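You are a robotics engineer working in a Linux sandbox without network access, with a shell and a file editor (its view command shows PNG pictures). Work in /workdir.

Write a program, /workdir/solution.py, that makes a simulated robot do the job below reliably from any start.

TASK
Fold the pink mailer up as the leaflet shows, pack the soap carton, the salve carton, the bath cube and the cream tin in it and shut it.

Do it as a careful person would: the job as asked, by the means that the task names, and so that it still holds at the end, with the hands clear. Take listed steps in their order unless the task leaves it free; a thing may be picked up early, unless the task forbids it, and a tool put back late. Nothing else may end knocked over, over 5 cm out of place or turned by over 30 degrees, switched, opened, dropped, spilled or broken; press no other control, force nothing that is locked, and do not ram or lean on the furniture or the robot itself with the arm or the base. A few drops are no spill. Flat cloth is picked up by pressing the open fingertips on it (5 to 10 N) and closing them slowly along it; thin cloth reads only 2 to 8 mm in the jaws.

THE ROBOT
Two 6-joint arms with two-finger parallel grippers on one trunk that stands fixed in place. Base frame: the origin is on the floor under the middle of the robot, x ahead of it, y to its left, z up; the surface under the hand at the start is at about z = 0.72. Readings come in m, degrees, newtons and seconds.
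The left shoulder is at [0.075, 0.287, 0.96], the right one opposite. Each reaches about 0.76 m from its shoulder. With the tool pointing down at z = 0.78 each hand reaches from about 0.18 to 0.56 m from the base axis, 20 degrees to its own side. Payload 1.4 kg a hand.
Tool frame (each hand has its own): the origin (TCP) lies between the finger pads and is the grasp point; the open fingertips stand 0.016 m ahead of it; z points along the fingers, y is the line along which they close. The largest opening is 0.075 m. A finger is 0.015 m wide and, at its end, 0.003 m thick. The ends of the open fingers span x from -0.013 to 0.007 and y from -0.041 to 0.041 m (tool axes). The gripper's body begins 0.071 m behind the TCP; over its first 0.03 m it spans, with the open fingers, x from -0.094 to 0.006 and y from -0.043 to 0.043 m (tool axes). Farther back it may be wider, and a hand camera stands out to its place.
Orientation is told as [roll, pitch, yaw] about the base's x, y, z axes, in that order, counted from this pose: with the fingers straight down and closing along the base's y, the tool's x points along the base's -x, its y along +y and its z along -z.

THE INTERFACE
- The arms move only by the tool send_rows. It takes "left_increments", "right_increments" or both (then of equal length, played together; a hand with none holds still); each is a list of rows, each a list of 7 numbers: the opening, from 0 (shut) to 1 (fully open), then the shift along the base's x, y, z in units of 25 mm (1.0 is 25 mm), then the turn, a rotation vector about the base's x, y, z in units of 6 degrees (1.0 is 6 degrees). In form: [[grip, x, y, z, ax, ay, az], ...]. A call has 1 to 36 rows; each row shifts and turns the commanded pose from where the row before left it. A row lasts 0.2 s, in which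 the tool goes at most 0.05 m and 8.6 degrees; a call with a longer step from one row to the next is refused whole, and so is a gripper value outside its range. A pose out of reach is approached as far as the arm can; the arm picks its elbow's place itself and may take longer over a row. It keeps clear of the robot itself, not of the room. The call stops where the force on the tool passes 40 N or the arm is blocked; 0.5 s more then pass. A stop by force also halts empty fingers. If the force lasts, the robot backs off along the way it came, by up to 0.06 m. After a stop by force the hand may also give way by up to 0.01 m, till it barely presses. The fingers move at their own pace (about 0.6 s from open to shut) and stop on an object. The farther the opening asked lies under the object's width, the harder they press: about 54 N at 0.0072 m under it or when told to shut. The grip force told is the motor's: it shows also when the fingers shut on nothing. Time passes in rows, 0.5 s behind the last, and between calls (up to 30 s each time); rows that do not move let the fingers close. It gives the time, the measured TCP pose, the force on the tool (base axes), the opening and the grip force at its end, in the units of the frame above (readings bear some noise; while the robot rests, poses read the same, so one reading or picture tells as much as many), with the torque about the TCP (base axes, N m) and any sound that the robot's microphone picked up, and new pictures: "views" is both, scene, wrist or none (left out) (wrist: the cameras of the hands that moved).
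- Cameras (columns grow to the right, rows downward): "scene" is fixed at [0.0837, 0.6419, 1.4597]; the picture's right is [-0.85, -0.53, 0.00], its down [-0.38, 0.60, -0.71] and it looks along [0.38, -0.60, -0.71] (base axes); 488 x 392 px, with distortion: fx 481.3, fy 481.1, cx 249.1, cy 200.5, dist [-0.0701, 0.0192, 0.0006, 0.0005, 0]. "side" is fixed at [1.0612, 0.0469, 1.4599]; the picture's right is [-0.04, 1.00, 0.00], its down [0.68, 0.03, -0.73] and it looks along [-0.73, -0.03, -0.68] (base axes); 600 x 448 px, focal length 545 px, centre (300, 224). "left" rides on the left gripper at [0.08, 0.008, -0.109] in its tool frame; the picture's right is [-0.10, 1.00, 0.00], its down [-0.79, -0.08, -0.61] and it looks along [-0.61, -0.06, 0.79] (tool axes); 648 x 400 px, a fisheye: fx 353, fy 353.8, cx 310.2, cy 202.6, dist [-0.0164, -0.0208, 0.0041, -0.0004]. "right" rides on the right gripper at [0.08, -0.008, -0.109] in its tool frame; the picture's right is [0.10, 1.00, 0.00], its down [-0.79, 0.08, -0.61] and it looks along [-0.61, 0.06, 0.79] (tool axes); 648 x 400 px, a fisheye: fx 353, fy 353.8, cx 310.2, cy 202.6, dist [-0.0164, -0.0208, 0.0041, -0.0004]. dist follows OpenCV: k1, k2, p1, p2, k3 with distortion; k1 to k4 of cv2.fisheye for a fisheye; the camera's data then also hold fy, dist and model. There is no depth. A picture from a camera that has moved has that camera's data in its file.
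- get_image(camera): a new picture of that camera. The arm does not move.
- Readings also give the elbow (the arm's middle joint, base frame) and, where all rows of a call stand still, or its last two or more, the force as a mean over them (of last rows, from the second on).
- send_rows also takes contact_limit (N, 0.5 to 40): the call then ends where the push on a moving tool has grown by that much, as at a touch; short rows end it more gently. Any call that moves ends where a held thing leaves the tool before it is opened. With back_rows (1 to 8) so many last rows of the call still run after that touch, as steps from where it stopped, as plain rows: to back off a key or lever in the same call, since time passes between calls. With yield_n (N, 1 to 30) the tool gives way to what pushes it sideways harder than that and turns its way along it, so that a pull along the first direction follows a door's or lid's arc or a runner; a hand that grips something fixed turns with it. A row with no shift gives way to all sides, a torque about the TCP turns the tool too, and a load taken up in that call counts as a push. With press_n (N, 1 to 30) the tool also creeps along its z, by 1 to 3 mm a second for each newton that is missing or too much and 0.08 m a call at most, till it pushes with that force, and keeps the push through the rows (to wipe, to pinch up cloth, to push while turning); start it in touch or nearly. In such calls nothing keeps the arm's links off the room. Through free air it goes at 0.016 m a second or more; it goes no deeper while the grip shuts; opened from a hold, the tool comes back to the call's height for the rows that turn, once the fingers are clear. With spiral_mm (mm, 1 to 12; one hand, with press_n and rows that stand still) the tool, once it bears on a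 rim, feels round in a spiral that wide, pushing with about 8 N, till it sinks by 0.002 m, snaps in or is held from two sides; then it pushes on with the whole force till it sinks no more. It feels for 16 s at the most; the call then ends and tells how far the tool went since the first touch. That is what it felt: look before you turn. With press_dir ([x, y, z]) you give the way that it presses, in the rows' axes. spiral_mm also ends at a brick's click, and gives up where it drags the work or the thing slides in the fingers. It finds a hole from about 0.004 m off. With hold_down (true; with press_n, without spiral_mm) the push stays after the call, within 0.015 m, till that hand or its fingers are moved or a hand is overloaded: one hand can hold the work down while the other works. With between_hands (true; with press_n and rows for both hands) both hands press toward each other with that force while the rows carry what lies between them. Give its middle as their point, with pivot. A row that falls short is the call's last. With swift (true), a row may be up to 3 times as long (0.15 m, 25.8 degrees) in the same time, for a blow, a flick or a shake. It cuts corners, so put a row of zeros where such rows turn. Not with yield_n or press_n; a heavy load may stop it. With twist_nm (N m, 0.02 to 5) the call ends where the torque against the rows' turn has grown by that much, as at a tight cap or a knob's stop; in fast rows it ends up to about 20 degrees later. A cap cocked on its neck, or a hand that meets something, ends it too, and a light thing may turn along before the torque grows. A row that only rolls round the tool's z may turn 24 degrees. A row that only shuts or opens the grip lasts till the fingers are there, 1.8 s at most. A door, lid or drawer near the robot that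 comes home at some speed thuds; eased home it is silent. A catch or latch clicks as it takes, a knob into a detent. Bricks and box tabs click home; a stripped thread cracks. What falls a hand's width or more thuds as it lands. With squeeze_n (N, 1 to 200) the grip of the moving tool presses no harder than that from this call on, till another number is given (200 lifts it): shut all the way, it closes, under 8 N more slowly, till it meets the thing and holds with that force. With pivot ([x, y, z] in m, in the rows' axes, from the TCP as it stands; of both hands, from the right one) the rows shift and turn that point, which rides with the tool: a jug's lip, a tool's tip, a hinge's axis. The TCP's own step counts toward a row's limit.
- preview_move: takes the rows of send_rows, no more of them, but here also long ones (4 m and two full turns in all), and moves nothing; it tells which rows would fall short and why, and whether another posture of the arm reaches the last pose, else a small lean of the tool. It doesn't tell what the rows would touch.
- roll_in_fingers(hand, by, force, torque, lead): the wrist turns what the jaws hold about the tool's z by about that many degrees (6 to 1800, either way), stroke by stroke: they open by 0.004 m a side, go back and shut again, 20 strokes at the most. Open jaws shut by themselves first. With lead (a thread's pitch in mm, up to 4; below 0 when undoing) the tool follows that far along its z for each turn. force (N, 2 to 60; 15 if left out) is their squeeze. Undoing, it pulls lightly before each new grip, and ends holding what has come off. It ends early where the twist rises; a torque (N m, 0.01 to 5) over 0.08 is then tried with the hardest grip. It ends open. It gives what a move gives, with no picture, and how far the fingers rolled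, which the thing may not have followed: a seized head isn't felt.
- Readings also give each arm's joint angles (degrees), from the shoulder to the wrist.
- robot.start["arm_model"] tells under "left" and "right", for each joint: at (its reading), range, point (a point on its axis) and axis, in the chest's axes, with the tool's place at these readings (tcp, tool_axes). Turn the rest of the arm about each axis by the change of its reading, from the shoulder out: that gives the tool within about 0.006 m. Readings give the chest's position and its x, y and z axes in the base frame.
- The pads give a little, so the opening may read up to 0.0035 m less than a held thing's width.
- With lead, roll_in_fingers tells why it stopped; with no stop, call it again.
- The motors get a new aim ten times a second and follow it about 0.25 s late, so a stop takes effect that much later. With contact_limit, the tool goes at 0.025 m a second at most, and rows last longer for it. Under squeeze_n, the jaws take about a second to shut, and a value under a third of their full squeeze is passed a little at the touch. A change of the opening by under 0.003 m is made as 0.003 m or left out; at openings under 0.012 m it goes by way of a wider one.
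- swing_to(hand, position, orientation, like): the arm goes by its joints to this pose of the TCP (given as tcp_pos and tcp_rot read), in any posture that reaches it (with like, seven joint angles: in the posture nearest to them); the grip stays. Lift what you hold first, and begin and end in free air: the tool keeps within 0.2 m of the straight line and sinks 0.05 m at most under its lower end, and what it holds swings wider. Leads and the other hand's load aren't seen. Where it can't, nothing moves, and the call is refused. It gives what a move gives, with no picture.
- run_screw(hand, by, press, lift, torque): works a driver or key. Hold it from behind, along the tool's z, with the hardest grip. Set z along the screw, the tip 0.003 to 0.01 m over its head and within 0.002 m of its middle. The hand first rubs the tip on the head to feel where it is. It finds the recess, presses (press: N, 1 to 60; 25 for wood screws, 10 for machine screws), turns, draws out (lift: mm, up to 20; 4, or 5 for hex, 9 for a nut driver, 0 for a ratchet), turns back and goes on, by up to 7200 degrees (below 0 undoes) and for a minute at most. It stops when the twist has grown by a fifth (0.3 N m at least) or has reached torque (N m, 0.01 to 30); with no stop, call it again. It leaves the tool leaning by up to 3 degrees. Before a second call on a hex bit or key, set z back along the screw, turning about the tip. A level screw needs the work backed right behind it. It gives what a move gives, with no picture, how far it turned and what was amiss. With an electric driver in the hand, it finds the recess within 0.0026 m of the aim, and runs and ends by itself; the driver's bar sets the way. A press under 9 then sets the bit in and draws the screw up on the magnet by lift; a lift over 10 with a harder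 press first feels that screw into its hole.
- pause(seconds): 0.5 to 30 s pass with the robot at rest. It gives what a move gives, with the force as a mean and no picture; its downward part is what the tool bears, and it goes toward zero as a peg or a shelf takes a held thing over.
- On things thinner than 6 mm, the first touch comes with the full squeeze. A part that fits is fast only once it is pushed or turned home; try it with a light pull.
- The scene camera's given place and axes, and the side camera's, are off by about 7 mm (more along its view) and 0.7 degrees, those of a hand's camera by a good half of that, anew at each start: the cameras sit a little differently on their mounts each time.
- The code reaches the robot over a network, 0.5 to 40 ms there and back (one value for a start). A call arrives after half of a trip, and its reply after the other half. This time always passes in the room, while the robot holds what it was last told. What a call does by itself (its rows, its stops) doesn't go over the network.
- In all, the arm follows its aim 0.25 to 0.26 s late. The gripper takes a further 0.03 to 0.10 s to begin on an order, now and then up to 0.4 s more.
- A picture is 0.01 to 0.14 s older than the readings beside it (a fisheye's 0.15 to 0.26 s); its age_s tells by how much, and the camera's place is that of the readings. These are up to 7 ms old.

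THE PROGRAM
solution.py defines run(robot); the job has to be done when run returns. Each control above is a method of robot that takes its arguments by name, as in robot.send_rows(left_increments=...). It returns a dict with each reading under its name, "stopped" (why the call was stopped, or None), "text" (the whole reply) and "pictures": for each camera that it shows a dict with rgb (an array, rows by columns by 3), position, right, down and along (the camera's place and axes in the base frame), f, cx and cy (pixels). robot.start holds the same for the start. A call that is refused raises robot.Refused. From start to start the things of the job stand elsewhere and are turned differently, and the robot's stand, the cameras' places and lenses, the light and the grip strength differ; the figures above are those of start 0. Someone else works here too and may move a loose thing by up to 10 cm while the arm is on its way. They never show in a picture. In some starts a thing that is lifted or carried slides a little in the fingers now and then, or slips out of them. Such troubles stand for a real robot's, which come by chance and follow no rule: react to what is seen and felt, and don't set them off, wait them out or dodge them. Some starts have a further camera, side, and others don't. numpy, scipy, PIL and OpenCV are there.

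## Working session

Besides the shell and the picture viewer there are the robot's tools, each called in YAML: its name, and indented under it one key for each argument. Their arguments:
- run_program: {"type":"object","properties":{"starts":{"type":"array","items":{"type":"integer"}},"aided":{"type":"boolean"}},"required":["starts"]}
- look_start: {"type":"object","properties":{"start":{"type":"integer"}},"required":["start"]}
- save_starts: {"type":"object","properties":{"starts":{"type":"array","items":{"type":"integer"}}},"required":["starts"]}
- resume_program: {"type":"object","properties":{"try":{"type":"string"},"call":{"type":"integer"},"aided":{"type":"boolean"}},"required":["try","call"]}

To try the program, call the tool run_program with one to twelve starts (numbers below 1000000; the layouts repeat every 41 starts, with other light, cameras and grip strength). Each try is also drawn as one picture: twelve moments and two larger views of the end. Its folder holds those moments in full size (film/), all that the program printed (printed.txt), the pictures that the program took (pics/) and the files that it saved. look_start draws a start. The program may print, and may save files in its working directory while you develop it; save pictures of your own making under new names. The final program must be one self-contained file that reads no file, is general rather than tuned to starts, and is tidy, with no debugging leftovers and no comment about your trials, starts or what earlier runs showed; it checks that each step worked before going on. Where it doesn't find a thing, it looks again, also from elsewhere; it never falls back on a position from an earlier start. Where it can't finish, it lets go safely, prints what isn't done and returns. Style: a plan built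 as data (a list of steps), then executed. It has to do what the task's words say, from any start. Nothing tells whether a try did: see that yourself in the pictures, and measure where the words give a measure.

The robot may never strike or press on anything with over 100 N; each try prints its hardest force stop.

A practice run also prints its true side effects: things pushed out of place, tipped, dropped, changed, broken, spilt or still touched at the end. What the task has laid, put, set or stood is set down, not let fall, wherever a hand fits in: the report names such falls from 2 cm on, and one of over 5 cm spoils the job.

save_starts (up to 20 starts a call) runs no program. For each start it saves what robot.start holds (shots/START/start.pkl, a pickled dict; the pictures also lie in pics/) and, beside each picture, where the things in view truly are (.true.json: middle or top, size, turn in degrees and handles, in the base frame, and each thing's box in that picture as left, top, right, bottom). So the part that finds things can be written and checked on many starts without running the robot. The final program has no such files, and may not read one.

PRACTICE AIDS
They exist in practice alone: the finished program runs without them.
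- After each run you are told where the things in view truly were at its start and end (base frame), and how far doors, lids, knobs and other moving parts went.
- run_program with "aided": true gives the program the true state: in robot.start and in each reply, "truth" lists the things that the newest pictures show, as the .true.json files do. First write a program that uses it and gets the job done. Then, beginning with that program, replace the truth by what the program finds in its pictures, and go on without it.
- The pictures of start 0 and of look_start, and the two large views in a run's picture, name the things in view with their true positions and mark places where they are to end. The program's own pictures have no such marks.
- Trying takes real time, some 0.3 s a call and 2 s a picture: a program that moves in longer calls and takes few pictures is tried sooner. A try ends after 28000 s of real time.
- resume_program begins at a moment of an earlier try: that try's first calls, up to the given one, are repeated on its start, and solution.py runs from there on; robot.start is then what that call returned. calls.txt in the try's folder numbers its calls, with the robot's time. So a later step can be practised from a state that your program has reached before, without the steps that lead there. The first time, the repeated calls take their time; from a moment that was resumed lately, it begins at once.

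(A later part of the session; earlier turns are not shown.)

```bash
cd /workdir/dev; cat body.py job.py
```

```text
from kin import *
from scipy.spatial import cKDTree
from scipy.spatial.distance import cdist

# ---------------------------------------------------------------- moving the hands
# Poses are those of the point between the fingers' ends, with the tool's axes, in
# the world: the base's frame, raised to the table.

HANDS = ('left', 'right')
TABLE = frame(origin=(0, 0, 720))
TIPS = frame(origin=(0, 0, 15.5))
OPEN = 75.0
TRUNK = np.array([155.0, 131.0])
STIFFNESS = np.array([78.0, 78.0, 78.0, 10.0, 10.0, 10.0])
FRICTION = np.array([0.25, 0.76, 0.28, 0.15, 0.34, 0.35])


FINGER = np.array([(0, -6, 6, 2.5), (15, -19, 7, 5), (35, -37, 8, 10), (50, -53, 9, 17), (63, -84, 10, 28)], float)


class Trouble(Exception):
    """A step did not go as planned."""


def block(*spans, step=14.0):
    """Points on the faces of a box."""
    axes = [np.linspace(a, b, math.ceil((b - a) / step) + 1) for a, b in spans]
    grid = np.stack(np.meshgrid(*axes), -1).reshape(-1, 3)
    return grid[np.any([(grid[:, i] == a) | (grid[:, i] == b) for i, (a, b) in enumerate(spans)], 0)]


def finger_points(opening):
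    points = []
    for depth in (0, 7, 15, 25, 35, 43, 50, 57, 63):
        low, high, thick = (np.interp(depth, FINGER[:, 0], FINGER[:, i]) for i in (1, 2, 3))
        for x in np.linspace(low, high, 3 + depth // 15):
            points += [(x, s * (opening / 2 + y), -depth) for s in (1, -1) for y in (0, thick)]
    return np.array(points)


@functools.lru_cache(maxsize=None)
def hand_shape(opening, side):
    """Balls (x, y, z, radius) that stand for the gripper, in the frame of its tips."""
    wide = 30 + opening / 2
    points = np.concatenate([finger_points(opening), block((-94, 10), (-wide, wide), (-80, -68), step=20),
                             block((-94, 6), (-43, 43), (-102, -80), step=20)])
    balls = [(-44, 0, -depth, 31) for depth in (120, 140, 160, 185)] + [(-80, 0, -112, 18), (86, -8 * side, -138, 19)]
    balls += [(x, -8 * side, -138, 7) for x in range(-10, 70, 10)]
    return np.concatenate([np.c_[points, np.zeros(len(points))], balls])


def gap(first, second):
    return (cdist(first[:, :3], second[:, :3]) - first[:, 3:] - second[:, 3]).min()


def trunk_gap(shape):
    """What is left of the room that the robot keeps between an arm and its own trunk."""
    beyond = shape[:, [0, 2]] - TRUNK
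    return (np.linalg.norm(np.maximum(beyond, 0), axis=1) + np.minimum(beyond.max(1), 0) - shape[:, 3]).min() - 12


class Hand:
    """One arm with what is known of its errors, and what it was last told."""

    burden, aim_is_sure, trim = None, True, 0.0

    def __init__(self, name, start):
        self.name = name
        self.side = 1 if name == 'right' else -1
        self.arm = Arm(start['arm_model'][name], np.array(start['chest position']))
        self.mount = inverse(tool_pose(start, name) @ TIPS) @ camera_pose(start['pictures'][name])
        self.way = np.zeros(6)
        self.force = np.zeros(6)
        self.set_errors(np.zeros(18))
        self.read(start)
        self.aim = tool_pose(start, name)
        self.goal, self.opening = self.pose, min(OPEN, self.width)
        self.wanted = self.joints

    def set_errors(self, errors):
        """Offsets of the joints, of the camera on the hand and of the arm's foot: six numbers each."""
        self.errors = errors
        self.offsets = errors[:6] * [0, 1, 1, 1, 1, 1]
        foot = frame(origin=self.arm.points[0])
        self.base = inverse(TABLE) @ foot @ nudge(errors[12:]) @ inverse(foot)
        self.camera = self.mount @ nudge(errors[6:12])

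    def read(self, reply):
        self.joints = self.arm.joints(tool_pose(reply, self.name))
        self.width = 1000 * reply[self.name + '_grip_width']
        self.felt = np.array(reply[self.name + '_contact_force'])

    def pose_at(self, joints):
        return self.base @ self.arm.chain(joints + self.offsets)[0] @ TIPS

    @property
    def pose(self):
        return self.pose_at(self.joints)

    @property
    def grip(self):
        return min(1.0, max(0.0, float(self.opening) / OPEN))

    @property
    def holds(self):
        return self.width > (self.burden.width - 6 if self.burden else 1.2)

    def joints_for(self, pose):
        joints = self.arm.joints(inverse(self.base) @ pose @ inverse(TIPS))
        return None if joints is None else joints - self.offsets

    def margin(self, pose):
        return self.arm.margin(self.joints_for(pose))

    def reaches(self, pose, opening, spare=0):
        return self.margin(pose) >= 1 + spare and trunk_gap(self.shape(pose, opening)) >= spare

    def shape(self, pose, opening):
        """Balls that stand for the hand and its arm, in the world."""
        hand = hand_shape(2 * round(float(opening) / 2), self.side)
        tool, points, axes = self.arm.chain(self.joints_for(pose) + self.offsets)
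        _, shoulder, elbow, wrist, yoke, _ = carry(self.base, points)
        centre = carry(self.base @ tool, self.arm.centre)
        links = [np.c_[np.linspace(shoulder, elbow, 8), np.full(8, 36)], np.c_[np.linspace(elbow, wrist, 9), np.full(9, 36)],
                 [(*wrist, 45), (*(centre + 65 * unit(yoke - centre)), 37), (*(wrist + centre) / 2, 36)],
                 [(*pose[:3, 3], self.burden.radius if self.burden else 0)]]
        return np.concatenate([np.c_[carry(pose, hand[:, :3]), hand[:, 3]], *links])

    def levers(self, joints):
        """The joints' torques for a unit push of the tips along, and a unit twist about, each of the world's axes."""
        tool, points, axes = self.arm.chain(joints)
        return np.c_[np.cross(axes, (tool @ TIPS)[:3, 3] - points) / 1000, axes]

    def lacking(self):
        """The further push at the tips that would make up for the joints' lag."""
        give = np.degrees(self.levers(self.joints)[:, :3] / STIFFNESS[:, None])
        return np.linalg.solve(give.T @ give + 0.004 * np.eye(3), give.T @ (self.wanted - self.joints))

    def take_up_lag(self):
        """Leads the joints from now on by what they have fallen short."""
        self.trim = np.clip(self.trim + 0.9 * (self.wanted - self.joints), -1.5, 1.5)

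    def aim_for(self, pose, opening, force):
        """What to tell the arm to bring the tips to a pose and push there: led ahead by the joints' friction and give."""
        joints = self.joints_for(pose)
        self.way = np.clip(self.way + (joints - self.wanted) / 0.03, -1, 1)
        lead = self.trim + FRICTION * self.way + np.degrees(self.levers(joints) @ force / STIFFNESS)
        self.wanted, self.goal, self.opening, self.force = joints, pose, opening, force
        return self.arm.chain(joints + lead)[0], self.grip

    def step_to(self, aim):
        """The shift and turn to a new aim, in the units of a row."""
        step = np.r_[(aim - self.aim)[:3, 3] / 25, turn_of(aim[:3, :3] @ self.aim[:3, :3].T) / 6]
        self.aim = aim
        return step


class Body:
    """Both hands."""

    def __init__(self, robot):
        self.robot = robot
        self.hands = {name: Hand(name, robot.start) for name in HANDS}
        self.left, self.right = self.hands.values()
        self.reply, self.clicks, self.draw = robot.start, 0, np.random.default_rng(0)

    def lay_out(self, paths, speed):
        """Cuts paths of (pose, opening, force) into steps of one row, the same number for each hand."""
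        steps = {hand: [(hand.goal, hand.opening, hand.force)] for hand in paths}
        for index in range(max(map(len, paths.values()))):
            legs, count = {}, 1
            for hand, path in paths.items():
                begin = steps[hand][-1]
                point = path[index] if index < len(path) else begin
                point = point if isinstance(point, tuple) else (point,)
                end = tuple(old if new is None else np.asarray(new, float)
                            for old, new in zip(begin, point + (None, None)))
                far = np.linalg.norm((end[0] - begin[0])[:3, 3]) / speed
                round_ = np.linalg.norm(turn_of(end[0][:3, :3] @ begin[0][:3, :3].T)) / min(8.0, 2 + speed / 4)
                count = max(count, math.ceil(max(far, round_, np.linalg.norm((end[2] - begin[2]) * [1, 1, 1, 5, 5, 5]) / 4)))
                legs[hand] = begin, end
            for hand, (begin, end) in legs.items():
                for share in np.arange(1, count + 1) / count:
                    steps[hand].append((blend(begin[0], end[0], share), begin[1] + share * (end[1] - begin[1]),
                                        begin[2] + share * (end[2] - begin[2])))
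        return {hand: list_[1:] for hand, list_ in steps.items()}

    def check(self, steps):
        """Raises where a hand would not reach, or the arms would meet."""
        for hand, list_ in steps.items():
            for pose, opening, _ in list_:
                if not hand.reaches(pose, opening):
                    raise Trouble(f'the {hand.name} hand cannot reach {pose[:3, 3].round()}')
        shapes = {hand: hand.shape(hand.goal, hand.opening) for hand in self.hands.values()}
        least = min(8.0, gap(*shapes.values()) - 1)
        for index in range(len(next(iter(steps.values())))):
            shapes.update({hand: hand.shape(*list_[index][:2]) for hand, list_ in steps.items()})
            if gap(*shapes.values()) < least:
                raise Trouble('the arms would meet')

    def move(self, paths, speed=30.0, wait=0, **options):
        steps = self.lay_out(paths, speed)
        self.check(steps)
        aims = [{hand: hand.aim_for(*step) for hand, step in zip(steps, together)} for together in zip(*steps.values())]
        aims += aims[-1:] * wait
        idle = {hand: (hand.aim, hand.grip) for hand in self.hands.values() if hand not in paths}
        for _ in range(6):
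            aims = self.play(aims, options)
            if not aims:
                return
            if idle:
                self.play([idle], {})
        raise Trouble('the fingers keep catching on something')

    def play(self, aims, options):
        """Sends the aims as rows. Gives those that are left if the fingers' loss of a passing touch has stopped them."""
        rows = []
        for index, together in enumerate(aims):
            new = {hand: (grip, hand.step_to(aim)) for hand, (aim, grip) in together.items()}
            parts = math.ceil(max(max(np.linalg.norm(step[:3]) / 1.95, np.linalg.norm(step[3:]) / 1.4, 1e-9)
                                  for _, step in new.values()))
            rows += [(index, {hand: [grip, *(step / parts).tolist()] for hand, (grip, step) in new.items()})] * parts
        for first in range(0, len(rows), 36):
            call, before = rows[first:first + 36], self.reply
            reply = self.robot.send_rows(views='none', **options,
                                         **{hand.name + '_increments': [row[hand] for _, row in call] for hand in aims[0]})
            self.take(reply)
            if reply['stopped'] or any('out of reach' in key for key in reply):
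                halted = list(self.hands.values() if reply['stopped'] else aims[0])
                for hand in halted:
                    hand.aim, hand.aim_is_sure = tool_pose(reply if hand in aims[0] else before, hand.name), False
                lost = re.search(r'row (\d+) \((left|right) hand.*held thing left', str(reply['stopped']))
                if lost:
                    index, hand = call[min(int(lost[1]), len(call)) - 1][0], self.hands[lost[2]]
                    if aims[index].get(hand, (None, hand.grip))[1] > 0 or hand.holds:
                        return aims[index:]
                for hand in halted:
                    hand.goal, hand.wanted, hand.force = hand.pose, hand.joints, np.zeros(6)
                raise Trouble(f'a move was stopped: {reply["stopped"] or "out of reach"}')
        return []

    def renew_aim(self, hand):
        """Rows count from the robot's own aim, which a stop leaves a little uncertain; a swing on the spot sets it anew."""
        angles = Rotation.from_matrix(hand.aim[:3, :3] @ DOWN).as_euler('xyz', degrees=True)
        with contextlib.suppress(self.robot.Refused):
            self.take(self.robot.swing_to(hand=hand.name, position=(hand.aim[:3, 3] / 1000).tolist(),
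                                          orientation=angles.tolist(), like=list(self.reply[hand.name + '_joint angles'])))
            hand.aim_is_sure = True

    def route(self, hand, poses):
        """Poses along a way through these, on which the joints turn evenly; None where one is out of reach."""
        if min(map(hand.margin, poses)) < 1:
            return None
        way = []
        for a, b in zip(poses, poses[1:]):
            first, last = hand.joints_for(a), hand.joints_for(b)
            count = math.ceil(max(np.linalg.norm((b - a)[:3, 3]) / 30, np.abs(last - first).max() / 6, 1e-9))
            way += [hand.pose_at(first + share * (last - first)) for share in np.arange(1, count + 1) / count] + [b]
        return way

    def room(self, hand, pose, opening, things):
        """How far the hand and its arm keep from the things, the table, the trunk and the other arm."""
        shape = hand.shape(pose, opening)
        other = self.left if hand is self.right else self.right
        near = things.query(shape[:, :3], distance_upper_bound=100)[0]
        return min((near - shape[:, 3]).min(), (shape[:, 2] - shape[:, 3]).min(), trunk_gap(shape), pose[0, 3] - TRUNK[0] - 15,
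                   gap(shape, other.shape(other.goal, other.opening)) - 6)

    def find_way(self, hand, pose, opening, points):
        """A clear way to a pose: straight, over the top, or round by poses drawn at random."""
        def raised(base, height, aside=0):
            return frame(base[:3, :3], [base[0, 3], base[1, 3] - hand.side * aside, max(height, base[2, 3])])

        def detours():
            yield []
            for aside in (0, 60, 120):
                for height in (70, 110, 150, 200):
                    yield [raised(here, height, aside), raised(pose, height, aside)]
            for _ in range(150):
                yield [frame(turn(draw.normal(0, 12, 3)) @ end[:3, :3], end[:3, 3] + draw.normal([-30, -40 * hand.side, 60], 45))
                       for end in (here, pose)]

        if hand.margin(pose) < 1:
            raise Trouble(f'the {hand.name} hand cannot reach {pose[:3, 3].round()}')
        here, things, draw = hand.goal, cKDTree(points), self.draw
        ends = [(end, self.room(hand, end, opening, things) - 1.5) for end in (here, pose)]
        for between in detours():
            way = self.route(hand, [here, *between, pose])
            if way and all(self.room(hand, step, opening, things) >= min(
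                    18, *(room + np.linalg.norm((step - end)[:3, 3]) / 8 for end, room in ends))
                    for step in way[len(way) // 2::4] + way):
                return way
        raise Trouble(f'no clear way for the {hand.name} hand to {pose[:3, 3].round()}')

    def take(self, reply):
        self.reply = reply
< truncated lines 297-375 >
...s'][camera]
        hand = self.body.hands.get(camera)
        balls = np.concatenate([arm.shape(arm.pose, arm.width) for arm in self.body.hands.values() if arm is not hand])
        balls = balls[(balls[:, 3] > 0) | (np.arange(len(balls)) % 5 == 0)]
        if hand:
            doubt = np.array([1.2, 0.3]) * (1 + np.linalg.norm(hand.force[:3]) / 4) if self.calibrated else (30, 5)
            view = View(picture, hand.pose @ hand.camera, doubt, balls, hand)
        else:
            view = View(picture, self.fixed[camera], (0.7, 0.1) if self.calibrated else (7, 0.7), balls)
        view.screen = self.mailer
        return view

    def views(self, hands):
        return [self.view(camera) for camera in (*(hand.name for hand in hands), *self.fixed)]

    def watch_pose(self, hand):
        """A pose beside the mailer, clear of its lid's swing, from which the hand's camera sees much of it."""
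        picture, centre = self.robot.start['pictures'][hand.name], self.mailer.pose[:3, 3]
        options = []
        for heading, far, height, lean in itertools.product((55, 70, 85, 100), (200, 240), (130, 170), (15, 25, 35)):
            swing = turn(Z * hand.side * heading)
            pose = frame(swing @ turn(-Y * lean) @ DOWN, centre + swing @ [-far, 0, height])
            if hand.margin(pose) > 8:
                column, row = project(picture, pose @ hand.camera, self.mailer.points[::10]).T
                seen = np.mean((row > 0) & (row < 200) & (column > 0) & (column < 648))
                options.append((seen - far / 2000 + self.body.draw.normal(0, 0.01), pose))
        for free in (LID_ROOM, LID_ROOM[:0]):
            things = cKDTree(np.r_[self.obstacles(), carry(self.mailer.pose, free)])
            for _, pose in sorted(options, key=lambda option: -option[0]):
                if self.body.room(hand, pose, 0, things) > 22:
                    return pose
        raise Trouble(f'there is no place for the {hand.name} hand to watch from')

    def stand_back(self, *hands):
        """Brings the hands to where they watch the mailer."""
        for hand in hands:
            then = self.watching.get(hand.name)
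            if then is None or offset(then, self.mailer.pose, 200) > 20:
                self.travel(hand, self.watch_pose(hand), 0, wait=1)
                self.watching[hand.name] = self.mailer.pose
            if not hand.aim_is_sure:
                self.body.renew_aim(hand)

    def look(self, hands, loose=None):
        """Finds the mailer anew; loose has the greatest angles of unknown creases. Gives how far it was off, and the views."""
        views, before, loose = self.views(hands), self.mailer, loose or {}
        found = follow(before, views, loose)[0]
        right, wrong = agreement(found, views)
        locked = ('front', 'back') if before.angles['left inner'] > 80 else ()
        creeping = [crease for crease in ('front', 'back', 'lid') if before.angles[crease] > 8 and crease not in locked]
        self.mailer = before.changed(found.pose, {crease: found.angles[crease] for crease in (*loose, *creeping)})
        self.require(right > 4 * wrong + 2000, 'the mailer is not seen well')
        return offset(found.pose, before.pose), views

    def survey(self, loose=None):
        hands = list(self.body.hands.values())
        self.stand_back(*hands)
        return self.look(hands, loose)[1]

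    def on_mat(self, margin=0):
        x, y = GROUND[..., 0], GROUND[..., 1]
        return (x > self.near + margin) & (x < self.far - margin) & (y > self.right + margin) & (y < self.left - margin)

    def find_item(self, name, views, allowed):
        return find_item(name, FORMS[name] if name in self.fallen else FORMS[name][:1], views, allowed & self.on_mat(-40))

    def find_items(self, views, names):
        """Looks for these items all over the table; gives the names of those that do not show."""
        found = {name: self.find_item(name, views, True) for name in names}
        self.items.update({name: item for name, item in found.items() if item})
        return [name for name, item in found.items() if not item]

    def view_tray(self, hand, x):
        """A view down into the tray, between the open fingers."""
        self.travel(hand, self.mailer.pose @ at((x, -52, 100), tilted(0, 0, -4)), OPEN, wait=1)
        return self.view(hand.name)

    def seek_items(self, names):
        """Looks for these items in the tray and from above either side of the table, till all are found."""
        hands, views = list(self.body.hands.values()), []
        self.stand_back(*hands)
        for hand in hands if self.mailer.angles['left top'] > 60 else ():
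            with contextlib.suppress(Trouble):
                views.append(self.view_tray(hand, 35 * hand.side))
                self.stand_back(hand)
        for aside, ahead in ((300, 360), (420, 430), (220, 450), (380, 280)):
            for hand in hands:
                with contextlib.suppress(Trouble):
                    self.travel(hand, frame(turn(-Y * 10) @ DOWN, (ahead, -hand.side * aside, 150)), OPEN, wait=1)
                    views.append(self.view(hand.name))
            missing = self.find_items(views + self.views([]), names)
            if not missing:
                return
        raise Trouble(f'the {" and the ".join(missing)} cannot be found')

    def calibration_poses(self, hand):
        """Poses of many kinds from which the hand's camera sees a good part of the flat blank."""
        picture, centre = self.robot.start['pictures'][hand.name], self.mailer.pose[:3, 3]
        things, draw = cKDTree(self.obstacles()), self.body.draw
        for _ in range(4000):
            rotation = turn([hand.side * draw.uniform(-15, 55), draw.uniform(-35, 15), 0]) @ turn(
                Z * hand.side * draw.uniform(-70, 110)) @ DOWN
            pose = frame(rotation, centre + draw.uniform([-120, -50, 65], [100, 200, 170]) * [1, -hand.side, 1])
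            if hand.margin(pose) > 8 and pose[0, 3] < centre[0] + 100:
                column, row = project(picture, pose @ hand.camera, carry(self.mailer.pose, BLANK.rim)).T
                seen = (row > 0) & (row < 240) & (column > 0) & (column < 648)
                if seen.mean() > 0.5 and np.ptp(BLANK.rim[seen, 0]) > 300 and self.body.room(hand, pose, OPEN, things) > 55:
                    yield pose

    def get_bearings(self):
        """Finds the blank, works out the errors of arms and cameras from pictures of it, and maps the table."""
        hands, stiff = list(self.body.hands.values()), np.r_[30, 30, 10, np.full(len(BLANK.creases), 0.01)]
        self.calibrated = False
        views = self.views(hands)
        self.mailer = fit(search(Thing('mailer', BLANK, np.eye(4)), views, range(-180, 180, 5)), views, stiff, WIDE)[0]
        self.far = self.mailer.pose[0, 3] + 290
        shots = []

        def note(view, camera):
            located = locate_camera(view, self.mailer)
            if located:
                shots.append((camera, view, view.hand.joints if view.hand else view.pose, *located))

        for view, camera in zip(views, (*HANDS, *self.fixed)):
            note(view, camera)
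        for hand, other in (hands, hands[::-1]):
            self.stand_back(other)
            for pose in itertools.islice(self.calibration_poses(hand), 22):
                if sum(shot[0] == hand.name for shot in shots) < 11:
                    with contextlib.suppress(Trouble):
                        self.travel(hand, pose, OPEN, wait=1)
                        note(self.view(hand.name), hand.name)
        self.stand_back(*hands)
        for camera in (*HANDS, *self.fixed):
            note(self.view(camera), camera)
        self.require(all(sum(shot[0] == name for shot in shots) > 5 for name in HANDS), 'the blank is not seen well')
        motion, miss = calibrate(hands, [(view.hand, *rest) for _, view, *rest in shots])
        for hand in hands:
            hand.goal = hand.pose_at(hand.wanted)
        self.mailer = self.mailer.changed(motion @ self.mailer.pose)
        self.require(miss < 1.2, 'the pictures of the blank do not agree')
        located = {}
        for camera, view, _, pose, _ in shots:
            view.pose, view.doubt = motion @ pose, (1.2, 0.3)
            located[camera] = view.pose
        self.fixed = {camera: located[camera] for camera in self.fixed if camera in located}
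        self.calibrated = True
        views = [shot[1] for shot in shots]
        self.near, self.far, self.right, self.left = map_table(views, self.mailer)
        missing = self.find_items(views, GOODS)
        if missing:
            self.seek_items(missing)

    def let_go(self, first='right'):
        """One hand after the other takes its push off, opens and draws back from whatever it touches."""
        for hand in sorted(self.body.hands.values(), key=lambda hand: hand.name != first):
            if hand.name not in self.watching:
                opening = min(OPEN, hand.width + (0 if hand.width < 1.2 else 30 if hand.width < 20 else 10))
                for point in ((hand.pose, None, np.zeros(6)), jaws(opening)):
                    with contextlib.suppress(Trouble):
                        self.move({hand: [point]}, wait=2, squeeze_n=200)
                for pose in (moved(drawn_back(hand.goal, 75), z=10), moved(hand.goal, z=75), drawn_back(hand.goal, 35)):
                    with contextlib.suppress(Trouble):
                        self.move({hand: [pose]}, speed=10, wait=1)
                        break
                with contextlib.suppress(Trouble):
                    self.move({hand: [moved(hand.goal, z=35)]}, speed=12, wait=1)


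class Side:
    """One hand at its side of the mailer. Poses are given as for the right side and are mirrored for the left."""

    def __init__(self, job, name):
        self.job, self.name, self.hand = job, name, job.body.hands[name]
        self.mirror, self.mirror_tool = np.diag([self.hand.side, 1, 1, 1]), np.diag([1, self.hand.side, 1, 1])

    @property
    def other(self):
        return Side(self.job, HANDS[self.name == 'left'])

    @property
    def axes(self):
        return (self.job.mailer.pose @ self.mirror)[:3, :3]

    @property
    def here(self):
        return self.mirror @ inverse(self.job.mailer.pose) @ self.hand.goal @ self.mirror_tool

    @property
    def actual(self):
        pose = self.hand.goal if self.job.rehearsing else self.hand.pose
        return self.mirror @ inverse(self.job.mailer.pose) @ pose @ self.mirror_tool

    def world(self, pose):
        return self.job.mailer.pose @ self.mirror @ pose @ self.mirror_tool

    def crease(self, name):
        return name if name in BLANK.creases else f'{self.name} {name}'

    def angle(self, name):
        return self.job.mailer.angles[self.crease(name)]

    def expect(self, angles):
        self.job.mailer = self.job.mailer.changed(angles={self.crease(name): angle for name, angle in angles.items()})

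    def go(self, *waypoints, **options):
        """Moves through waypoints: poses, or (pose, opening, push) with None for what stays."""
        path = []
        for point in waypoints:
            pose, opening, force = ((point if isinstance(point, tuple) else (point,)) + (None, None))[:3]
            if force is not None:
                force = (np.r_[force, np.zeros(6)][:6].reshape(2, 3) @ self.axes.T * [[1], [self.hand.side]]).ravel()
            path.append((None if pose is None else self.world(pose), opening, force))
        return self.job.move({self.hand: path}, **options)

    def approach(self, pose, opening, confirm=False):
        """Travels to a pose by a clear way. With confirm it then makes sure that the mailer is still in its place."""
        self.job.travel(self.hand, self.world(pose), opening, wait=int(confirm))
        if confirm:
            before = self.job.mailer
            self.job.require(self.job.look([self.hand])[0] < 12, 'the mailer has moved')
            self.job.mailer = self.job.mailer.changed(blend(before.pose, self.job.mailer.pose, 0.5))

    def track(self, poses, most=9.0, within=5.0):
        """Goes from pose to pose and pushes as much harder as it takes to get there."""
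        force = self.axes.T @ self.hand.force[:3]
        for pose in poses:
            for _ in range(3):
                self.go((pose, None, force), speed=7)
                force = force + 0.9 * self.axes.T @ self.hand.lacking()
                force *= min(1, most / (np.linalg.norm(force) + 1e-9))
                if np.linalg.norm((self.hand.pose - self.hand.goal)[:3, 3]) < within:
                    break


def thinned(points):
    return 10.0 * np.unique(np.round(points / 10), axis=0)


class Rehearsal(Job):
    """A stand-in for the job that only notes, in the mailer's frame, the poses that actions take and the room they need."""

    rehearsing = True

    def __init__(self, job):
        self.__dict__.update(job.__dict__)
        self.body = copy.copy(job.body)
        self.body.hands = {name: copy.copy(hand) for name, hand in job.body.hands.items()}
        self.poses, self.room = [], np.zeros((0, 3))

    def move(self, paths, **options):
        room = [self.room, carry(inverse(self.mailer.pose), self.mailer.points)]
        for hand, path in paths.items():
            for pose, opening, _ in path:
                hand.width = hand.opening = hand.opening if opening is None else opening
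                if pose is not None:
                    hand.goal, local = pose, inverse(self.mailer.pose) @ pose
                    self.poses.append((hand, local, hand.opening))
                    balls = hand_shape(2 * round(hand.opening / 2), hand.side)
                    room += [carry(local, balls[:, :3]) + np.outer(balls[:, 3], way) for way in (X, -X, Y, -Y, -Z)]
        self.room = thinned(np.concatenate(room))
        return {}

    def travel(self, hand, pose, opening, **options):
        self.move({hand: [(pose, opening, None)]})

    def look(self, hands, loose=None):
        return 0, []

    def skip(self, *_):
        pass

    require = stand_back = survey = pause = skip

    def slack(self, stance, floor=0.0):
        """What is to spare, roughly in degrees, with the mailer at that pose; the count ends once it is under floor."""
        room = carry(stance, self.room)
        least = min((stance[0, 3] - self.near + 20) / 3, (self.far - (room[:, 0] - room[:, 2] / 5).max()) / 3)
        for index, (hand, local, opening) in enumerate(self.poses):
            pose = stance @ local
            least = min(least, hand.margin(pose), (pose[0, 3] - self.near + 42) / 3 if pose[2, 3] < 12 else 99)
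            if least >= floor and pose[0, 3] < 420:
                least = min(least, trunk_gap(hand.shape(pose, opening)) / 1.5)
            if least < floor:
                self.poses.insert(0, self.poses.pop(index))
                break
        return least

    def footprint(self, stance):
        return carry(stance, self.room[self.room[:, 2] < 40])[:, :2]
```

```bash
cd /workdir/dev; cat harness.py dry.py an.py build.py
```

```text
# development harness: logs, saves states, resumes
import plan as P, job as J
from plan import *
import pickle,time,os,traceback,sys
np.set_printoptions(precision=1,suppress=True,linewidth=190)
def tname(k):
    k=k[12:];return k.replace('wall top','top').replace('lid wing','wing').replace(' flap','').replace(' wall','')
def short(k): return ''.join(w[0].upper() for w in k.split()[:-1])+k.split()[-1]
G=np.eye(4)
def tpose(t): return G@on_table(t['centre'][0]*1000,t['centre'][1]*1000,t['yaw'])
def diff(a,b): return np.r_[(a-b)[:2,3],wrap(yaw_of(a)-yaw_of(b),90)]
def xy(a): return np.r_[a[:2,3],yaw_of(a)].round()
class Spy:
    def __init__(s,robot,n=0,drop=()):
        s.robot,s.n,s.truth,s.fresh,s.Refused,s.drop=robot,n,{},{},robot.Refused,drop
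        s.start=dict(robot.start);s.start['pictures']={k:v for k,v in robot.start.get('pictures',{}).items() if k not in drop}
        s.t=robot.start.get('t',0);s.note(robot.start);s.log=[];s.job=None;s.pics=0
    def note(s,r):
        s.t=r.get('t',s.t)
        for t in r.get('truth') or []: s.truth[t['name']]=t;s.fresh[t['name']]=s.n
    peek=0;shown={};within={}
    def send_rows(s,**k):
        call=s.__getattr__('send_rows');keys=[x for x in k if x.endswith('_increments')];n=len(k[keys[0]])
        where=[x.name for x in traceback.extract_stack()]
        s.peek=next((s.within[w] for w in where[::-1] if w in s.within),0)
        if not s.peek or 'travel' in where: return call(**k)
        heard=None
        for a in range(0,n,s.peek):
            r=call(**dict(k,**{x:k[x][a:a+s.peek] for x in keys}));heard=r.get('heard') or heard
            o=f"    {s.n} {s.log[-1]['where'].split('/')[-1]} {min(n,a+s.peek)}/{n}"
            [s.get_image(camera=c) for c in s.cam.split()];m=s.truth.get('pink mailer');M=s.job.mailer.pose
            for x in keys:
                h=copy.copy(s.job.body.hands[x.split('_')[0]]);h.read(r);mi=np.diag([h.side,1,1,1])
                o+=f" {h.name[0]} {(mi@inverse(M)@h.pose)[:3,3]} w {h.width:.1f}"+(f" N {r[h.name+'_grasp_force']:.0f}" if r[h.name+'_grasp_force']>2 else '')
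            if m:
                D=inverse(M)@tpose(m);D=np.r_[D[:2,3],yaw_of(D)]
                if np.abs(D-s.shown.get('box',0)).max()>1.5: o+=f' BOX {D.round()}';s.shown['box']=D
                if m['tilt']>1: o+=f" tilt {m['tilt']}"
            ch={c:v for c,v in s.angles().items() if abs(v-s.shown.get(c,0))>=(1 if c.endswith(("top","front","back","outer")) else 2)};s.shown.update(ch)
            print(o,*[f'{short(c)} {v:.0f}' for c,v in ch.items()])
            if r['stopped']:
                r=dict(r,stopped=re.sub(r'row (\d+)',lambda m:f'row {int(m[1])+a}',r['stopped']));break
        return dict(r,heard=heard) if heard else r
    def __getattr__(s,name):
        def call(**k):
            r=getattr(s.robot,name)(**k);s.n+=1;s.note(r);s.pics+=len(r.get('pictures',{}))
            f=[x for x in traceback.extract_stack() if x.filename.endswith(('folds.py','plan.py'))]
            where='/'.join(f'{x.name}:{x.lineno}' for x in f[-2:])
            s.log.append(dict({a:b for a,b in r.items() if a not in('pictures','text')},n=s.n,call=name,where=where,args=k,
                M=s.job.mailer and s.job.mailer.pose,goal={h.name:(h.goal,h.force,h.aim,h.wanted,h.way,h.opening) for h in s.job.body.hands.values()},A=s.job.mailer and s.job.mailer.angles))
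            for x in r:
                if not x.startswith(('left','right','chest')) and x not in ('t','text','truth','pictures','stops so far') and not x.startswith('stopped ') and r[x]: print(f'   !! {s.n} {where} {x}: {str(r[x])[:90]}')
            return r
        return call
    def show(s,tag,side,names,cams='scene side left right'):
        [s.get_image(camera=c) for c in cams.split() if c in s.start['pictures']];job=s.job;F={tname(k):s.n-v for k,v in s.fresh.items()};A=s.angles()
        m=s.truth['pink mailer'];D=inverse(job.mailer.pose)@tpose(m)
        print('   ',s.n,tag,*[f'{short(k)} {A[k]}'+('' if F[k]<len(cams.split()) else '?') for k in map(side.crease,names)],'w',round(side.hand.width,1),round(job.body.reply[side.name+'_grasp_force']),(side.mirror@inverse(job.mailer.pose)@side.hand.pose)[:3,3],'box',xy(D),m['tilt'])
    def angles(s):
        A={tname(k):t['now'] for k,t in s.truth.items() if 'now' in t}
        m=s.truth.get('pink mailer')
        for k,t in s.truth.items():
            if m and k.endswith(' ear') and 'axis' in t and s.n-s.fresh.get(k,-9)<4 and abs(t['axis'][2])>0.85:
                a=on_table(0,0,m['yaw'])[:3,:3].T@np.array(t['axis']);a*=np.sign(a[2]);w='back' if 'back' in k else 'front'
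                A[w]=round(90-math.degrees(math.asin(a[1]))*(1 if w=='back' else -1),1)
        return A
def pack_view(v):
    p=dict(v.picture);p['rgb']=cv2.imencode('.png',p['rgb'])[1].tobytes();return dict(picture=p,pose=v.pose,doubt=v.doubt,balls=v.balls,hand=v.hand and v.hand.name)
def unpack_view(d):
    p=dict(d['picture']);p['rgb']=cv2.imdecode(np.frombuffer(p['rgb'],np.uint8),1);return View(p,d['pose'],d['doubt'],d['balls'],d['hand'])
def lite(t): return t and (t.name,t.pose,t.angles,FORMS.get(t.name,(BLANK,)).index(t.form))
def heavy(t): return t and Thing(t[0],FORMS.get(t[0],(BLANK,))[t[3] if len(t)>3 else 0],t[1],t[2])
def state_of(job):
    d=dict(job.__dict__);d.pop('robot');b=copy.copy(job.body);b.robot=None;b.reply=None;d['body']=b
    d['packed']=[lite(i) for i in job.packed];d['mailer']=lite(job.mailer);d['items']={k:lite(v) for k,v in job.items.items()};return d
def job_of(d,robot):
    job=Job.__new__(Job);job.fallen=set();job.__dict__.update(d);job.robot=job.body.robot=robot
    job.mailer=heavy(d['mailer']);job.items={k:heavy(v) for k,v in d['items'].items()}
    job.packed=[heavy(k) if isinstance(k,tuple) else job.items[k].changed(inverse(job.mailer.pose)@job.items.pop(k).pose) for k in d['packed']];return job
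def instrument(spy):
    os.makedirs('looks',exist_ok=True);last={}
    init=View.__init__
    def vinit(s,picture,pose,doubt,balls=(),hand=None): init(s,picture,pose,doubt,balls,hand);s.balls=balls
    View.__init__=vinit
    views0=Job.views;seen={}
    def views(s,hands): seen['v']=views0(s,hands);return seen['v']
    Job.views=views
    look0=Job.look
    def look(s,hands,loose=None,*a,**k):
        loose=loose or {};before=s.mailer;t0=time.process_time()
        try: return look0(s,hands,loose,*a,**k)
        finally:
            A=spy.angles();m=spy.truth.get('pink mailer')
            pickle.dump(dict(views=[pack_view(v) for v in seen['v']],before=lite(before),after=lite(s.mailer),loose=loose,truth=spy.truth,G=G),open(f'looks/{spy.n:04d}.pkl','wb'))
            o=f'  {spy.n} look {"".join(h.name[0] for h in hands)} at {xy(s.mailer.pose)} moved {diff(s.mailer.pose,before.pose)}'
            if m: o+=f' ERR {diff(s.mailer.pose,tpose(m))}'+(f' tilt {m["tilt"]}' if m['tilt']>1 else '')
            o+=''.join(f' {short(c)} {s.mailer.angles[c]:.0f}'+(f'({A[c]:.0f})' if c in A else '') for c in loose)
            ch={c:a for c,a in A.items() if abs(a-last.get(c,0))>=5 and c not in loose};last.update(ch);last.update({c:A[c] for c in loose if c in A})
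            if ch: o+=' |'+''.join(f' {short(c)} {a:.0f}~{s.mailer.angles[c]:.0f}' for c,a in ch.items())
            print(o)
    Job.look=look
    find0=Job.find_item;count=itertools.count()
    def find(s,k,views,allowed):
        it=find0(s,k,views,allowed)
        if spy.n>70:
            pickle.dump(dict(views=[pack_view(v) for v in views],before=lite(s.mailer),truth=spy.truth,G=G,name=k,allowed=allowed),open(f'looks/item{spy.n:04d}_{next(count)}.pkl','wb'))
            t=spy.truth[k];print(f'  {spy.n} find {k[:4]} {len(views)}v',f"{xy(inverse(s.mailer.pose)@it.pose)}f{lite(it)[3]} ERR{diff(it.pose,tpose(t))} z{t['centre'][2]*1000-720:.0f}" if it else 'NONE')
        return it
    Job.find_item=find
    tray0=Job.view_tray
    def tray(s,hand,x):
        v=tray0(s,hand,x);pickle.dump(dict(views=[pack_view(v)],before=lite(s.mailer),truth=spy.truth,G=G),open(f'looks/tray{spy.n:04d}.pkl','wb'))
        m=tpose(spy.truth['pink mailer'])
        print(f'  {spy.n} tray',*[f"{k[:4]} {v.agreement(i).round()} at {xy(inverse(m)@tpose(spy.truth[k]))} z{spy.truth[k]['centre'][2]*1000-720:.0f}" for k,i in s.items.items() if in_tray(s,i)])
        return v
    Job.view_tray=tray
    def loud(name):
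        f=getattr(P,name)
        def g(job,*a,**k):
            print(f'  {spy.n} {name}',*[xy(x) if np.shape(x)==(4,4) else getattr(x,'name',x) for x in a if np.ndim(x)==0 or np.shape(x)==(4,4)])
            return f(job,*a,**k)
        setattr(P,name,g)
    for n in ('drag','set_aside'): loud(n)
def session(resume=None,stop=None,drop=(),hook=None,within=(),cam='side',attempts=None):
    """resume=(run folder prefix, step index); stop=last step index"""
    def run(robot):
        import glob
        t0=time.time();index=0;plan=None;real=sys.stdout;sys.stdout=open('out.txt','w',buffering=1)
        if resume:
            cands=[(pickle.load(open(f'/workdir/runs/{a}/state_{b:02d}.pkl','rb')),a,b) for a,b in (resume if isinstance(resume,list) else [resume])]
            S,a,index=min(cands,key=lambda c:sum(np.abs(h.arm.joints(tool_pose(robot.start,h.name))-h.joints).sum() for h in c[0]['job']['body'].hands.values()));print('resumed',a,index)
            spy=Spy(robot,S['n'],drop);spy.truth=S['truth'];G[:]=S.get('G',G);job=job_of(S['job'],spy)
            spy.start['pictures']=S['lenses'];spy.job=job;instrument(spy)
            plan=rebuild(job,S['plan'])
        else:
            spy=Spy(robot,0,drop);job=Job(spy);spy.job=job;instrument(spy)
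        spy.within,spy.cam=dict(within),cam
        if attempts: P.ATTEMPTS=attempts
        try:
            if not resume:
                plan=prepare(job);m=spy.truth.get('pink mailer')
                print('bearings',spy.n,round(spy.t),xy(job.mailer.pose),m and diff(job.mailer.pose,tpose(m)),'table',job.near,job.far,job.right,job.left,list(job.fixed))
                if m: G[:]=job.mailer.pose@inverse(tpose(m))
                print('  items',*[f'{xy(i.pose)}'+(f'{diff(i.pose,tpose(spy.truth[k]))}' if k in spy.truth else '') for k,i in job.items.items()])
                print('  plan',*[f'{xy(st.stance)} {st.steps[0].side}' for st,sp in plan if sp is st.steps[0]])
            if hook: return hook(job,plan,spy)
            while index<len(plan) and (stop is None or index<=stop):
                save(job,spy,plan,index)
                print(f'[{index}] call {spy.n} t {spy.t:.0f} real {time.time()-t0:.0f}: {plan[index][1].title} ({plan[index][1].side})')
                carry_out(job,*plan[index]);index+=1
            save(job,spy,plan,index)
        except Trouble as e: print('STOPPED',e);job.let_go()
        except Exception: traceback.print_exc(file=sys.stdout)
        finally:
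            pickle.dump(spy.log,open('log.pkl','wb'));print(f'end [{index}] call {spy.n} t {spy.t:.0f} real {time.time()-t0:.0f} cpu {time.process_time():.0f} pics {spy.pics}')
            sys.stdout=real;print(*[l for l in open('out.txt') if not l.startswith((' ','[','bear'))][-6:],sep='')
    return run
def midway(cases,within=(),cam='side scene',drop=()):
    """cases: (run folder, step index, call, function(job, plan, spy))"""
    def run(robot):
        real=sys.stdout;sys.stdout=open('out.txt','w',buffering=1);t0=time.time();best=[]
        for a,index,call,fn in cases:
            S=pickle.load(open(f'/workdir/runs/{a}/state_{index:02d}.pkl','rb'));L=pickle.load(open(f'/workdir/runs/{a}/log.pkl','rb'))
            e=next(x for x in L if x['n']==call);r=next(x for x in L[::-1] if x['n']<=call and 'left_tcp_pos' in x)
            best.append((sum(np.abs(np.subtract(r[k],robot.start[k])).sum() for k in ('left_tcp_pos','right_tcp_pos'))+abs(r['t']-robot.start['t'])/1e3,a,call,fn,S,e))
        _,a,call,fn,S,e=min(best,key=lambda b:b[0]);print('midway',a,call)
        spy=Spy(robot,call,drop);spy.truth=S['truth'];G[:]=S['G'];job=job_of(S['job'],spy);spy.start['pictures']=S['lenses'];spy.job=job;instrument(spy)
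        spy.within,spy.cam=dict(within),cam;job.mailer=job.mailer.changed(e['M'],e['A']);job.watching={}
        for n,h in job.body.hands.items(): h.goal,h.force,h.aim,h.wanted,h.way,h.opening=e['goal'][n]
        job.body.take(robot.start)
        try: fn(job,rebuild(job,S['plan']),spy)
        except Trouble as e: print('STOPPED',e)
        except Exception: traceback.print_exc(file=sys.stdout)
        finally:
            pickle.dump(spy.log,open('log.pkl','wb'));print(f'end call {spy.n} t {spy.t:.0f} real {time.time()-t0:.0f}')
            sys.stdout=real;print(*[l[:200] for l in open('out.txt')][-60:],sep='')
    return run
def save(job,spy,plan,index):
    lenses={k:{a:b for a,b in p.items() if a!='rgb'} for k,p in spy.start['pictures'].items()}
    pickle.dump(dict(job=state_of(job),n=spy.n,G=G,truth=spy.truth,lenses=lenses,plan=[(st.stance,sp.title,sp.side) for st,sp in plan]),open(f'state_{index:02d}.pkl','wb'))
def rebuild(job,saved):
    out=[];k=0;job=copy.copy(job);job.items={i.name:i.changed(job.mailer.pose@i.pose) for i in job.packed}|job.items
    for ways in stage_options(job):
        steps=next((w for w in ways if w[0].side==saved[k][2]),ways[0]);st=Stage(saved[k][0],steps);out+=[(st,s) for s in steps];k+=len(steps)
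    return out
# offline run with a perfect robot and no vision
import harness as H
from harness import *
import glob,json,body as Bd
def truth_of(s):
    T={}
    for f in glob.glob(f'/workdir/shots/{s}/pics/*.true.json'):
        for t in json.load(open(f))['things']: T[t['name']]=t
    return T
class Fake:
    class Refused(Exception): pass
    def __init__(s,start): s.start=start;s.t=0;s.n=0;s.pics=0
    def send_rows(s,**k):
        s.t+=0.5+0.2*len(k.get('left_increments') or k['right_increments']);s.n+=1;return dict(stopped=None,heard='click')
    def pause(s,seconds): s.t+=seconds
def take(s,r):
    s.clicks+=1
    for h in s.hands.values(): h.joints=h.wanted;h.width=h.opening
Body.take=take
def views(s,hands): s.robot.pics+=len(hands)+2;return []
Job.views=views
def look(s,hands,loose=(),*a,**k): s.views(hands);return 0,[]
Job.look=look
req=Job.require
def require(s,c,m):
    if not any(w in m for w in ('fingers','go down','close','folded','slipped','come up','click','degrees','fold')): req(s,c,m)
Job.require=require
Job.find_item=lambda s,name,*a:s.items[name]
Job.view=lambda s,*a:type('V',(),{'agreement':lambda s,t:np.array([999,0])})()
def start(s):
    d=pickle.load(open(f'/workdir/shots/{s}/start.pkl','rb'));T=truth_of(s);job=Job(Fake(d))
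    job.mailer=Thing('mailer',BLANK,tpose(T['pink mailer']));job.calibrated=True
    job.items={k:Thing(k,FORMS[k][0],tpose(T[k])) for k in GOODS}
    views=[View(p,inverse(TABLE)@camera_pose(p),(1,1)) for k,p in d['pictures'].items() if k in('scene','side')]
    near,far,job.right,job.left=map_table(views,job.mailer);job.near=round(near/50)*50.;job.far=job.near+430
    return job
def dry(s,verbose=False):
    t0=time.time();job=start(s);out=[];m0=xy(job.mailer.pose)
    keep={}
    for n in ('drag','set_aside'):
        keep[n]=getattr(P,n)
        setattr(P,n,(lambda n:lambda job,*a:(out.append('D' if n=='drag' else 'A'+a[0][:2]),keep[n](job,*a))[1])(n))
    P.ATTEMPTS=1;P.print=lambda *a:out.append('!!'+str(a[0]))
    try:
        job.stand_back(*job.body.hands.values())
        plan=[(st,sp) for st in make_plan(job) for sp in st.steps]
        out+=[f'{xy(st.stance)}{st.steps[0].side[0]}' for st,sp in plan if sp is st.steps[0]]
        for i,(st,sp) in enumerate(plan):
            if i==10 and verbose: job.seek_items(['bath cube'])
            out.append(str(i));carry_out(job,st,sp)
    except Trouble as e: out.append('STOP '+str(e))
    except Exception: out.append(traceback.format_exc())
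    for n in keep: setattr(P,n,keep[n])
    print(s,m0,job.near,*out,f'| t {job.robot.t:.0f} n {job.robot.n} p {job.robot.pics} cpu {time.time()-t0:.0f}',flush=True)
    return job
if __name__=='__main__':
    for s in sys.argv[1:]: dry(int(s),True)
# analysis helpers
from harness import *
import harness as H,glob
def run_dir(n,s): return glob.glob(f'/workdir/runs/{n:03d}_start{s}')[0]
def load_log(n,s): return pickle.load(open(run_dir(n,s)+'/log.pkl','rb'))
def load_state(n,s,i):
    S=pickle.load(open(run_dir(n,s)+f'/state_{i:02d}.pkl','rb'));H.G[:]=S['G']
    class R: start={'pictures':S['lenses']};Refused=RuntimeError
    return job_of(S['job'],R),S
def local(job,e,name,M=None):
    h=job.body.hands[name];h.read(e);M=e['M'] if M is None else M;m=np.diag([h.side,1,1,1])
    return m@inverse(M)@h.pose@np.diag([1,h.side,1,1]),m@inverse(M)@e['goal'][name][0]@np.diag([1,h.side,1,1])
def trace(n,s,a,b,i=0):
    job,S=load_state(n,s,i)
    for e in load_log(n,s):
        if a<=e['n']<=b and e['call']=='send_rows':
            o=f"{e['n']} {e['where'].split('/')[-1]}"
            for name in HANDS:
                if name+'_increments' in e['args']:
                    p,g=local(job,e,name);o+=f" {name[0]} {p[:3,3]} off {(p-g)[:3,3]} w {e[name+'_grip_width']*1000:.1f}"
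            print(o)
PARTS=list(BLANK.parts)
def label(hand,opening,i):
    n=len(hand_shape(2*round(float(opening)/2),hand.side));hs=hand_shape(2*round(float(opening)/2),hand.side)
    if i>=n: return ['upper','fore','wrist','yoke','link'][sum(int(i-n>=k) for k in (8,17,18,19))]
    return str(hs[i].round().astype(int).tolist())
def clearances(hand,pose,opening,thing,skip=(),top=3,arm=True):
    if arm: s=hand.shape(pose,opening)
    else: hs=hand_shape(2*round(float(opening)/2),hand.side);s=np.c_[carry(pose,hs[:,:3]),hs[:,3]]
    out=[((s[:,2]-s[:,3]).min(),'table',label(hand,opening,(s[:,2]-s[:,3]).argmin()))]
    for k,name in enumerate(PARTS):
        if name in skip: continue
        d=cKDTree(thing.points[BLANK.cloud_part==k]).query(s[:,:3])[0]-s[:,3]-1.4;out.append((d.min(),short(name),label(hand,opening,d.argmin())))
    return ' '.join(f'{b}:{a:.0f}{c}' for a,b,c in sorted(out)[:top])
# concatenates the modules into one file
import re,sys
order='geo kin body things sight calib job folds plan'.split()
imports=[];parts=[]
for m in order:
    L=[]
    for line in open(f'/workdir/dev/{m}.py').read().splitlines():
        if re.match(r'from (%s) import \*'%'|'.join(order),line): continue
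        if re.match(r'(import|from) \S+',line): imports.append(line) if line not in imports else 0;continue
        L.append(line)
    parts.append('\n'.join(L).strip('\n'))
std=sorted(i for i in imports if i.split()[1] in 'collections contextlib copy functools itertools math re'.split())
rest=[i for i in imports if i not in std];rest=sorted(i for i in rest if i.startswith('import'))+sorted(i for i in rest if i.startswith('from'))
head='"""Folds the pink mailer, packs the four goods in it and shuts it."""\n'
text=head+'\n'.join(std)+'\n\n'+'\n'.join(rest)+'\n\n'+'\n\n\n'.join(parts)+'\n'
open(sys.argv[1] if len(sys.argv)>1 else '/workdir/solution.py','w').write(text)
print(len(text.splitlines()),'lines')
```

```bash
cd /workdir/dev; tail -8 body.py; sed -n 1,80p job.py
```

```text
                return way
        raise Trouble(f'no clear way for the {hand.name} hand to {pose[:3, 3].round()}')

    def take(self, reply):
        self.reply = reply
        self.clicks += str(reply.get('heard')).count('click')
        for hand in self.hands.values():
            hand.read(reply)
from calib import *

# ---------------------------------------------------------------- the job's state, and looking at it


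def tilted(yaw=0, out=0, back=0):
    """A hand that points down with its camera toward -y, turned by yaw, its top then leant toward +x and +y."""
    return turn([-back, out, 0]) @ turn(Z * (90 + yaw)) @ DOWN


def at(point, rotation, tip=(0, 0, 0)):
    """The hand's pose that brings one of its own points to a point."""
    return frame(rotation, np.asarray(point, float) - rotation @ np.asarray(tip, float))


def moved(pose, x=0, y=0, z=0):
    return frame(origin=(x, y, z)) @ pose


def drawn_back(pose, by):
    return pose @ frame(origin=-by * Z)


def load(*force):
    """A waypoint that only changes the push."""
    return None, None, force


def jaws(opening):
    """A waypoint that only changes the opening."""
    return None, opening


LID_ROOM = block((-150, 150), (-170, 200), (0, 215), step=25)


class Job:
    """The robot, and what it knows of the things on the table."""

    rehearsing = False

    def __init__(self, robot):
        self.robot, self.body = robot, Body(robot)
        self.fixed = {name: inverse(TABLE) @ camera_pose(picture)
                      for name, picture in robot.start['pictures'].items() if name not in HANDS}
        self.calibrated = False
        self.mailer, self.items, self.packed, self.fallen = None, {}, [], set()
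        self.near, self.far, self.right, self.left = 100.0, 900.0, -650.0, 650.0
        self.keep_free = np.zeros((0, 2))
        self.watching = {}

    def require(self, condition, complaint):
        if not condition:
            raise Trouble(complaint)

    def move(self, paths, **options):
        for hand in paths:
            self.watching.pop(hand.name, None)
        return self.body.move(paths, **options)

    def pause(self, seconds):
        self.body.take(self.robot.pause(seconds=seconds))

    def obstacles(self, but=None):
        wall = block((self.far, self.far), (self.right, self.left), (0, 300), step=20)
        things = [self.mailer, *(item for name, item in self.items.items() if name != but),
                  *(item.changed(self.mailer.pose @ item.pose) for item in self.packed)]
        return np.concatenate([wall + np.outer(wall[:, 2], X) / 5, *(thing.points for thing in things)])

    def travel(self, hand, pose, opening, speed=40.0, wait=0, but=None, held=None):
        way = self.body.find_way(hand, pose, held or opening, self.obstacles(but))
        hand.trim = 0.0
        self.move({hand: [(step, opening, np.zeros(6)) for step in way]}, speed=speed, wait=wait)

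    def view(self, camera):
        picture = self.robot.get_image(camera=camera)['pictures'][camera]
        hand = self.body.hands.get(camera)
        balls = np.concatenate([arm.shape(arm.pose, arm.width) for arm in self.body.hands.values() if arm is not hand])
        balls = balls[(balls[:, 3] > 0) | (np.arange(len(balls)) % 5 == 0)]
        if hand:
```

```bash
cd /workdir/dev; (python3 dry.py 3 6 > /tmp/d1.txt 2>&1 &) ; python3 dry.py 14 7; sleep 5; cat /tmp/d1.txt
```

```text
14 [ 309.  187. -117.] 250.0 [ 312.   32. -102.]r [ 382.  105. -115.]l [414. -31. -94.]l 0 Asa Acr D 1 D 2 D 3 4 5 6 7 8 9 10 11 12 | t 932 n 317 p 191 cpu 64
7 [474. 115. -64.] 350.0 [398.  74. -64.]l [ 382.  105. -115.]l [414. -31. -94.]l 0 D 1 D 2 Asa Acr D 3 4 5 6 7 8 9 10 11 12 | t 920 n 317 p 191 cpu 48
3 [449. 122. -95.] 300.0 [382.  74. -64.]l [ 372.   85. -118.]l [414. -31. -94.]l 0 D Aso 1 D 2 Asa Acr D 3 4 5 6 7 8 9 10 11 12 | t 927 n 328 p 194 cpu 50
6 [ 365.    1. -103.] 250.0 [ 344.    0. -103.]r [ 372.   77. -119.]l [414. -31. -94.]l 0 Asa D 1 Aba D 2 Acr D 3 4 5 6 7 8 9 10 11 12 | t 914 n 323 p 190 cpu 44
```

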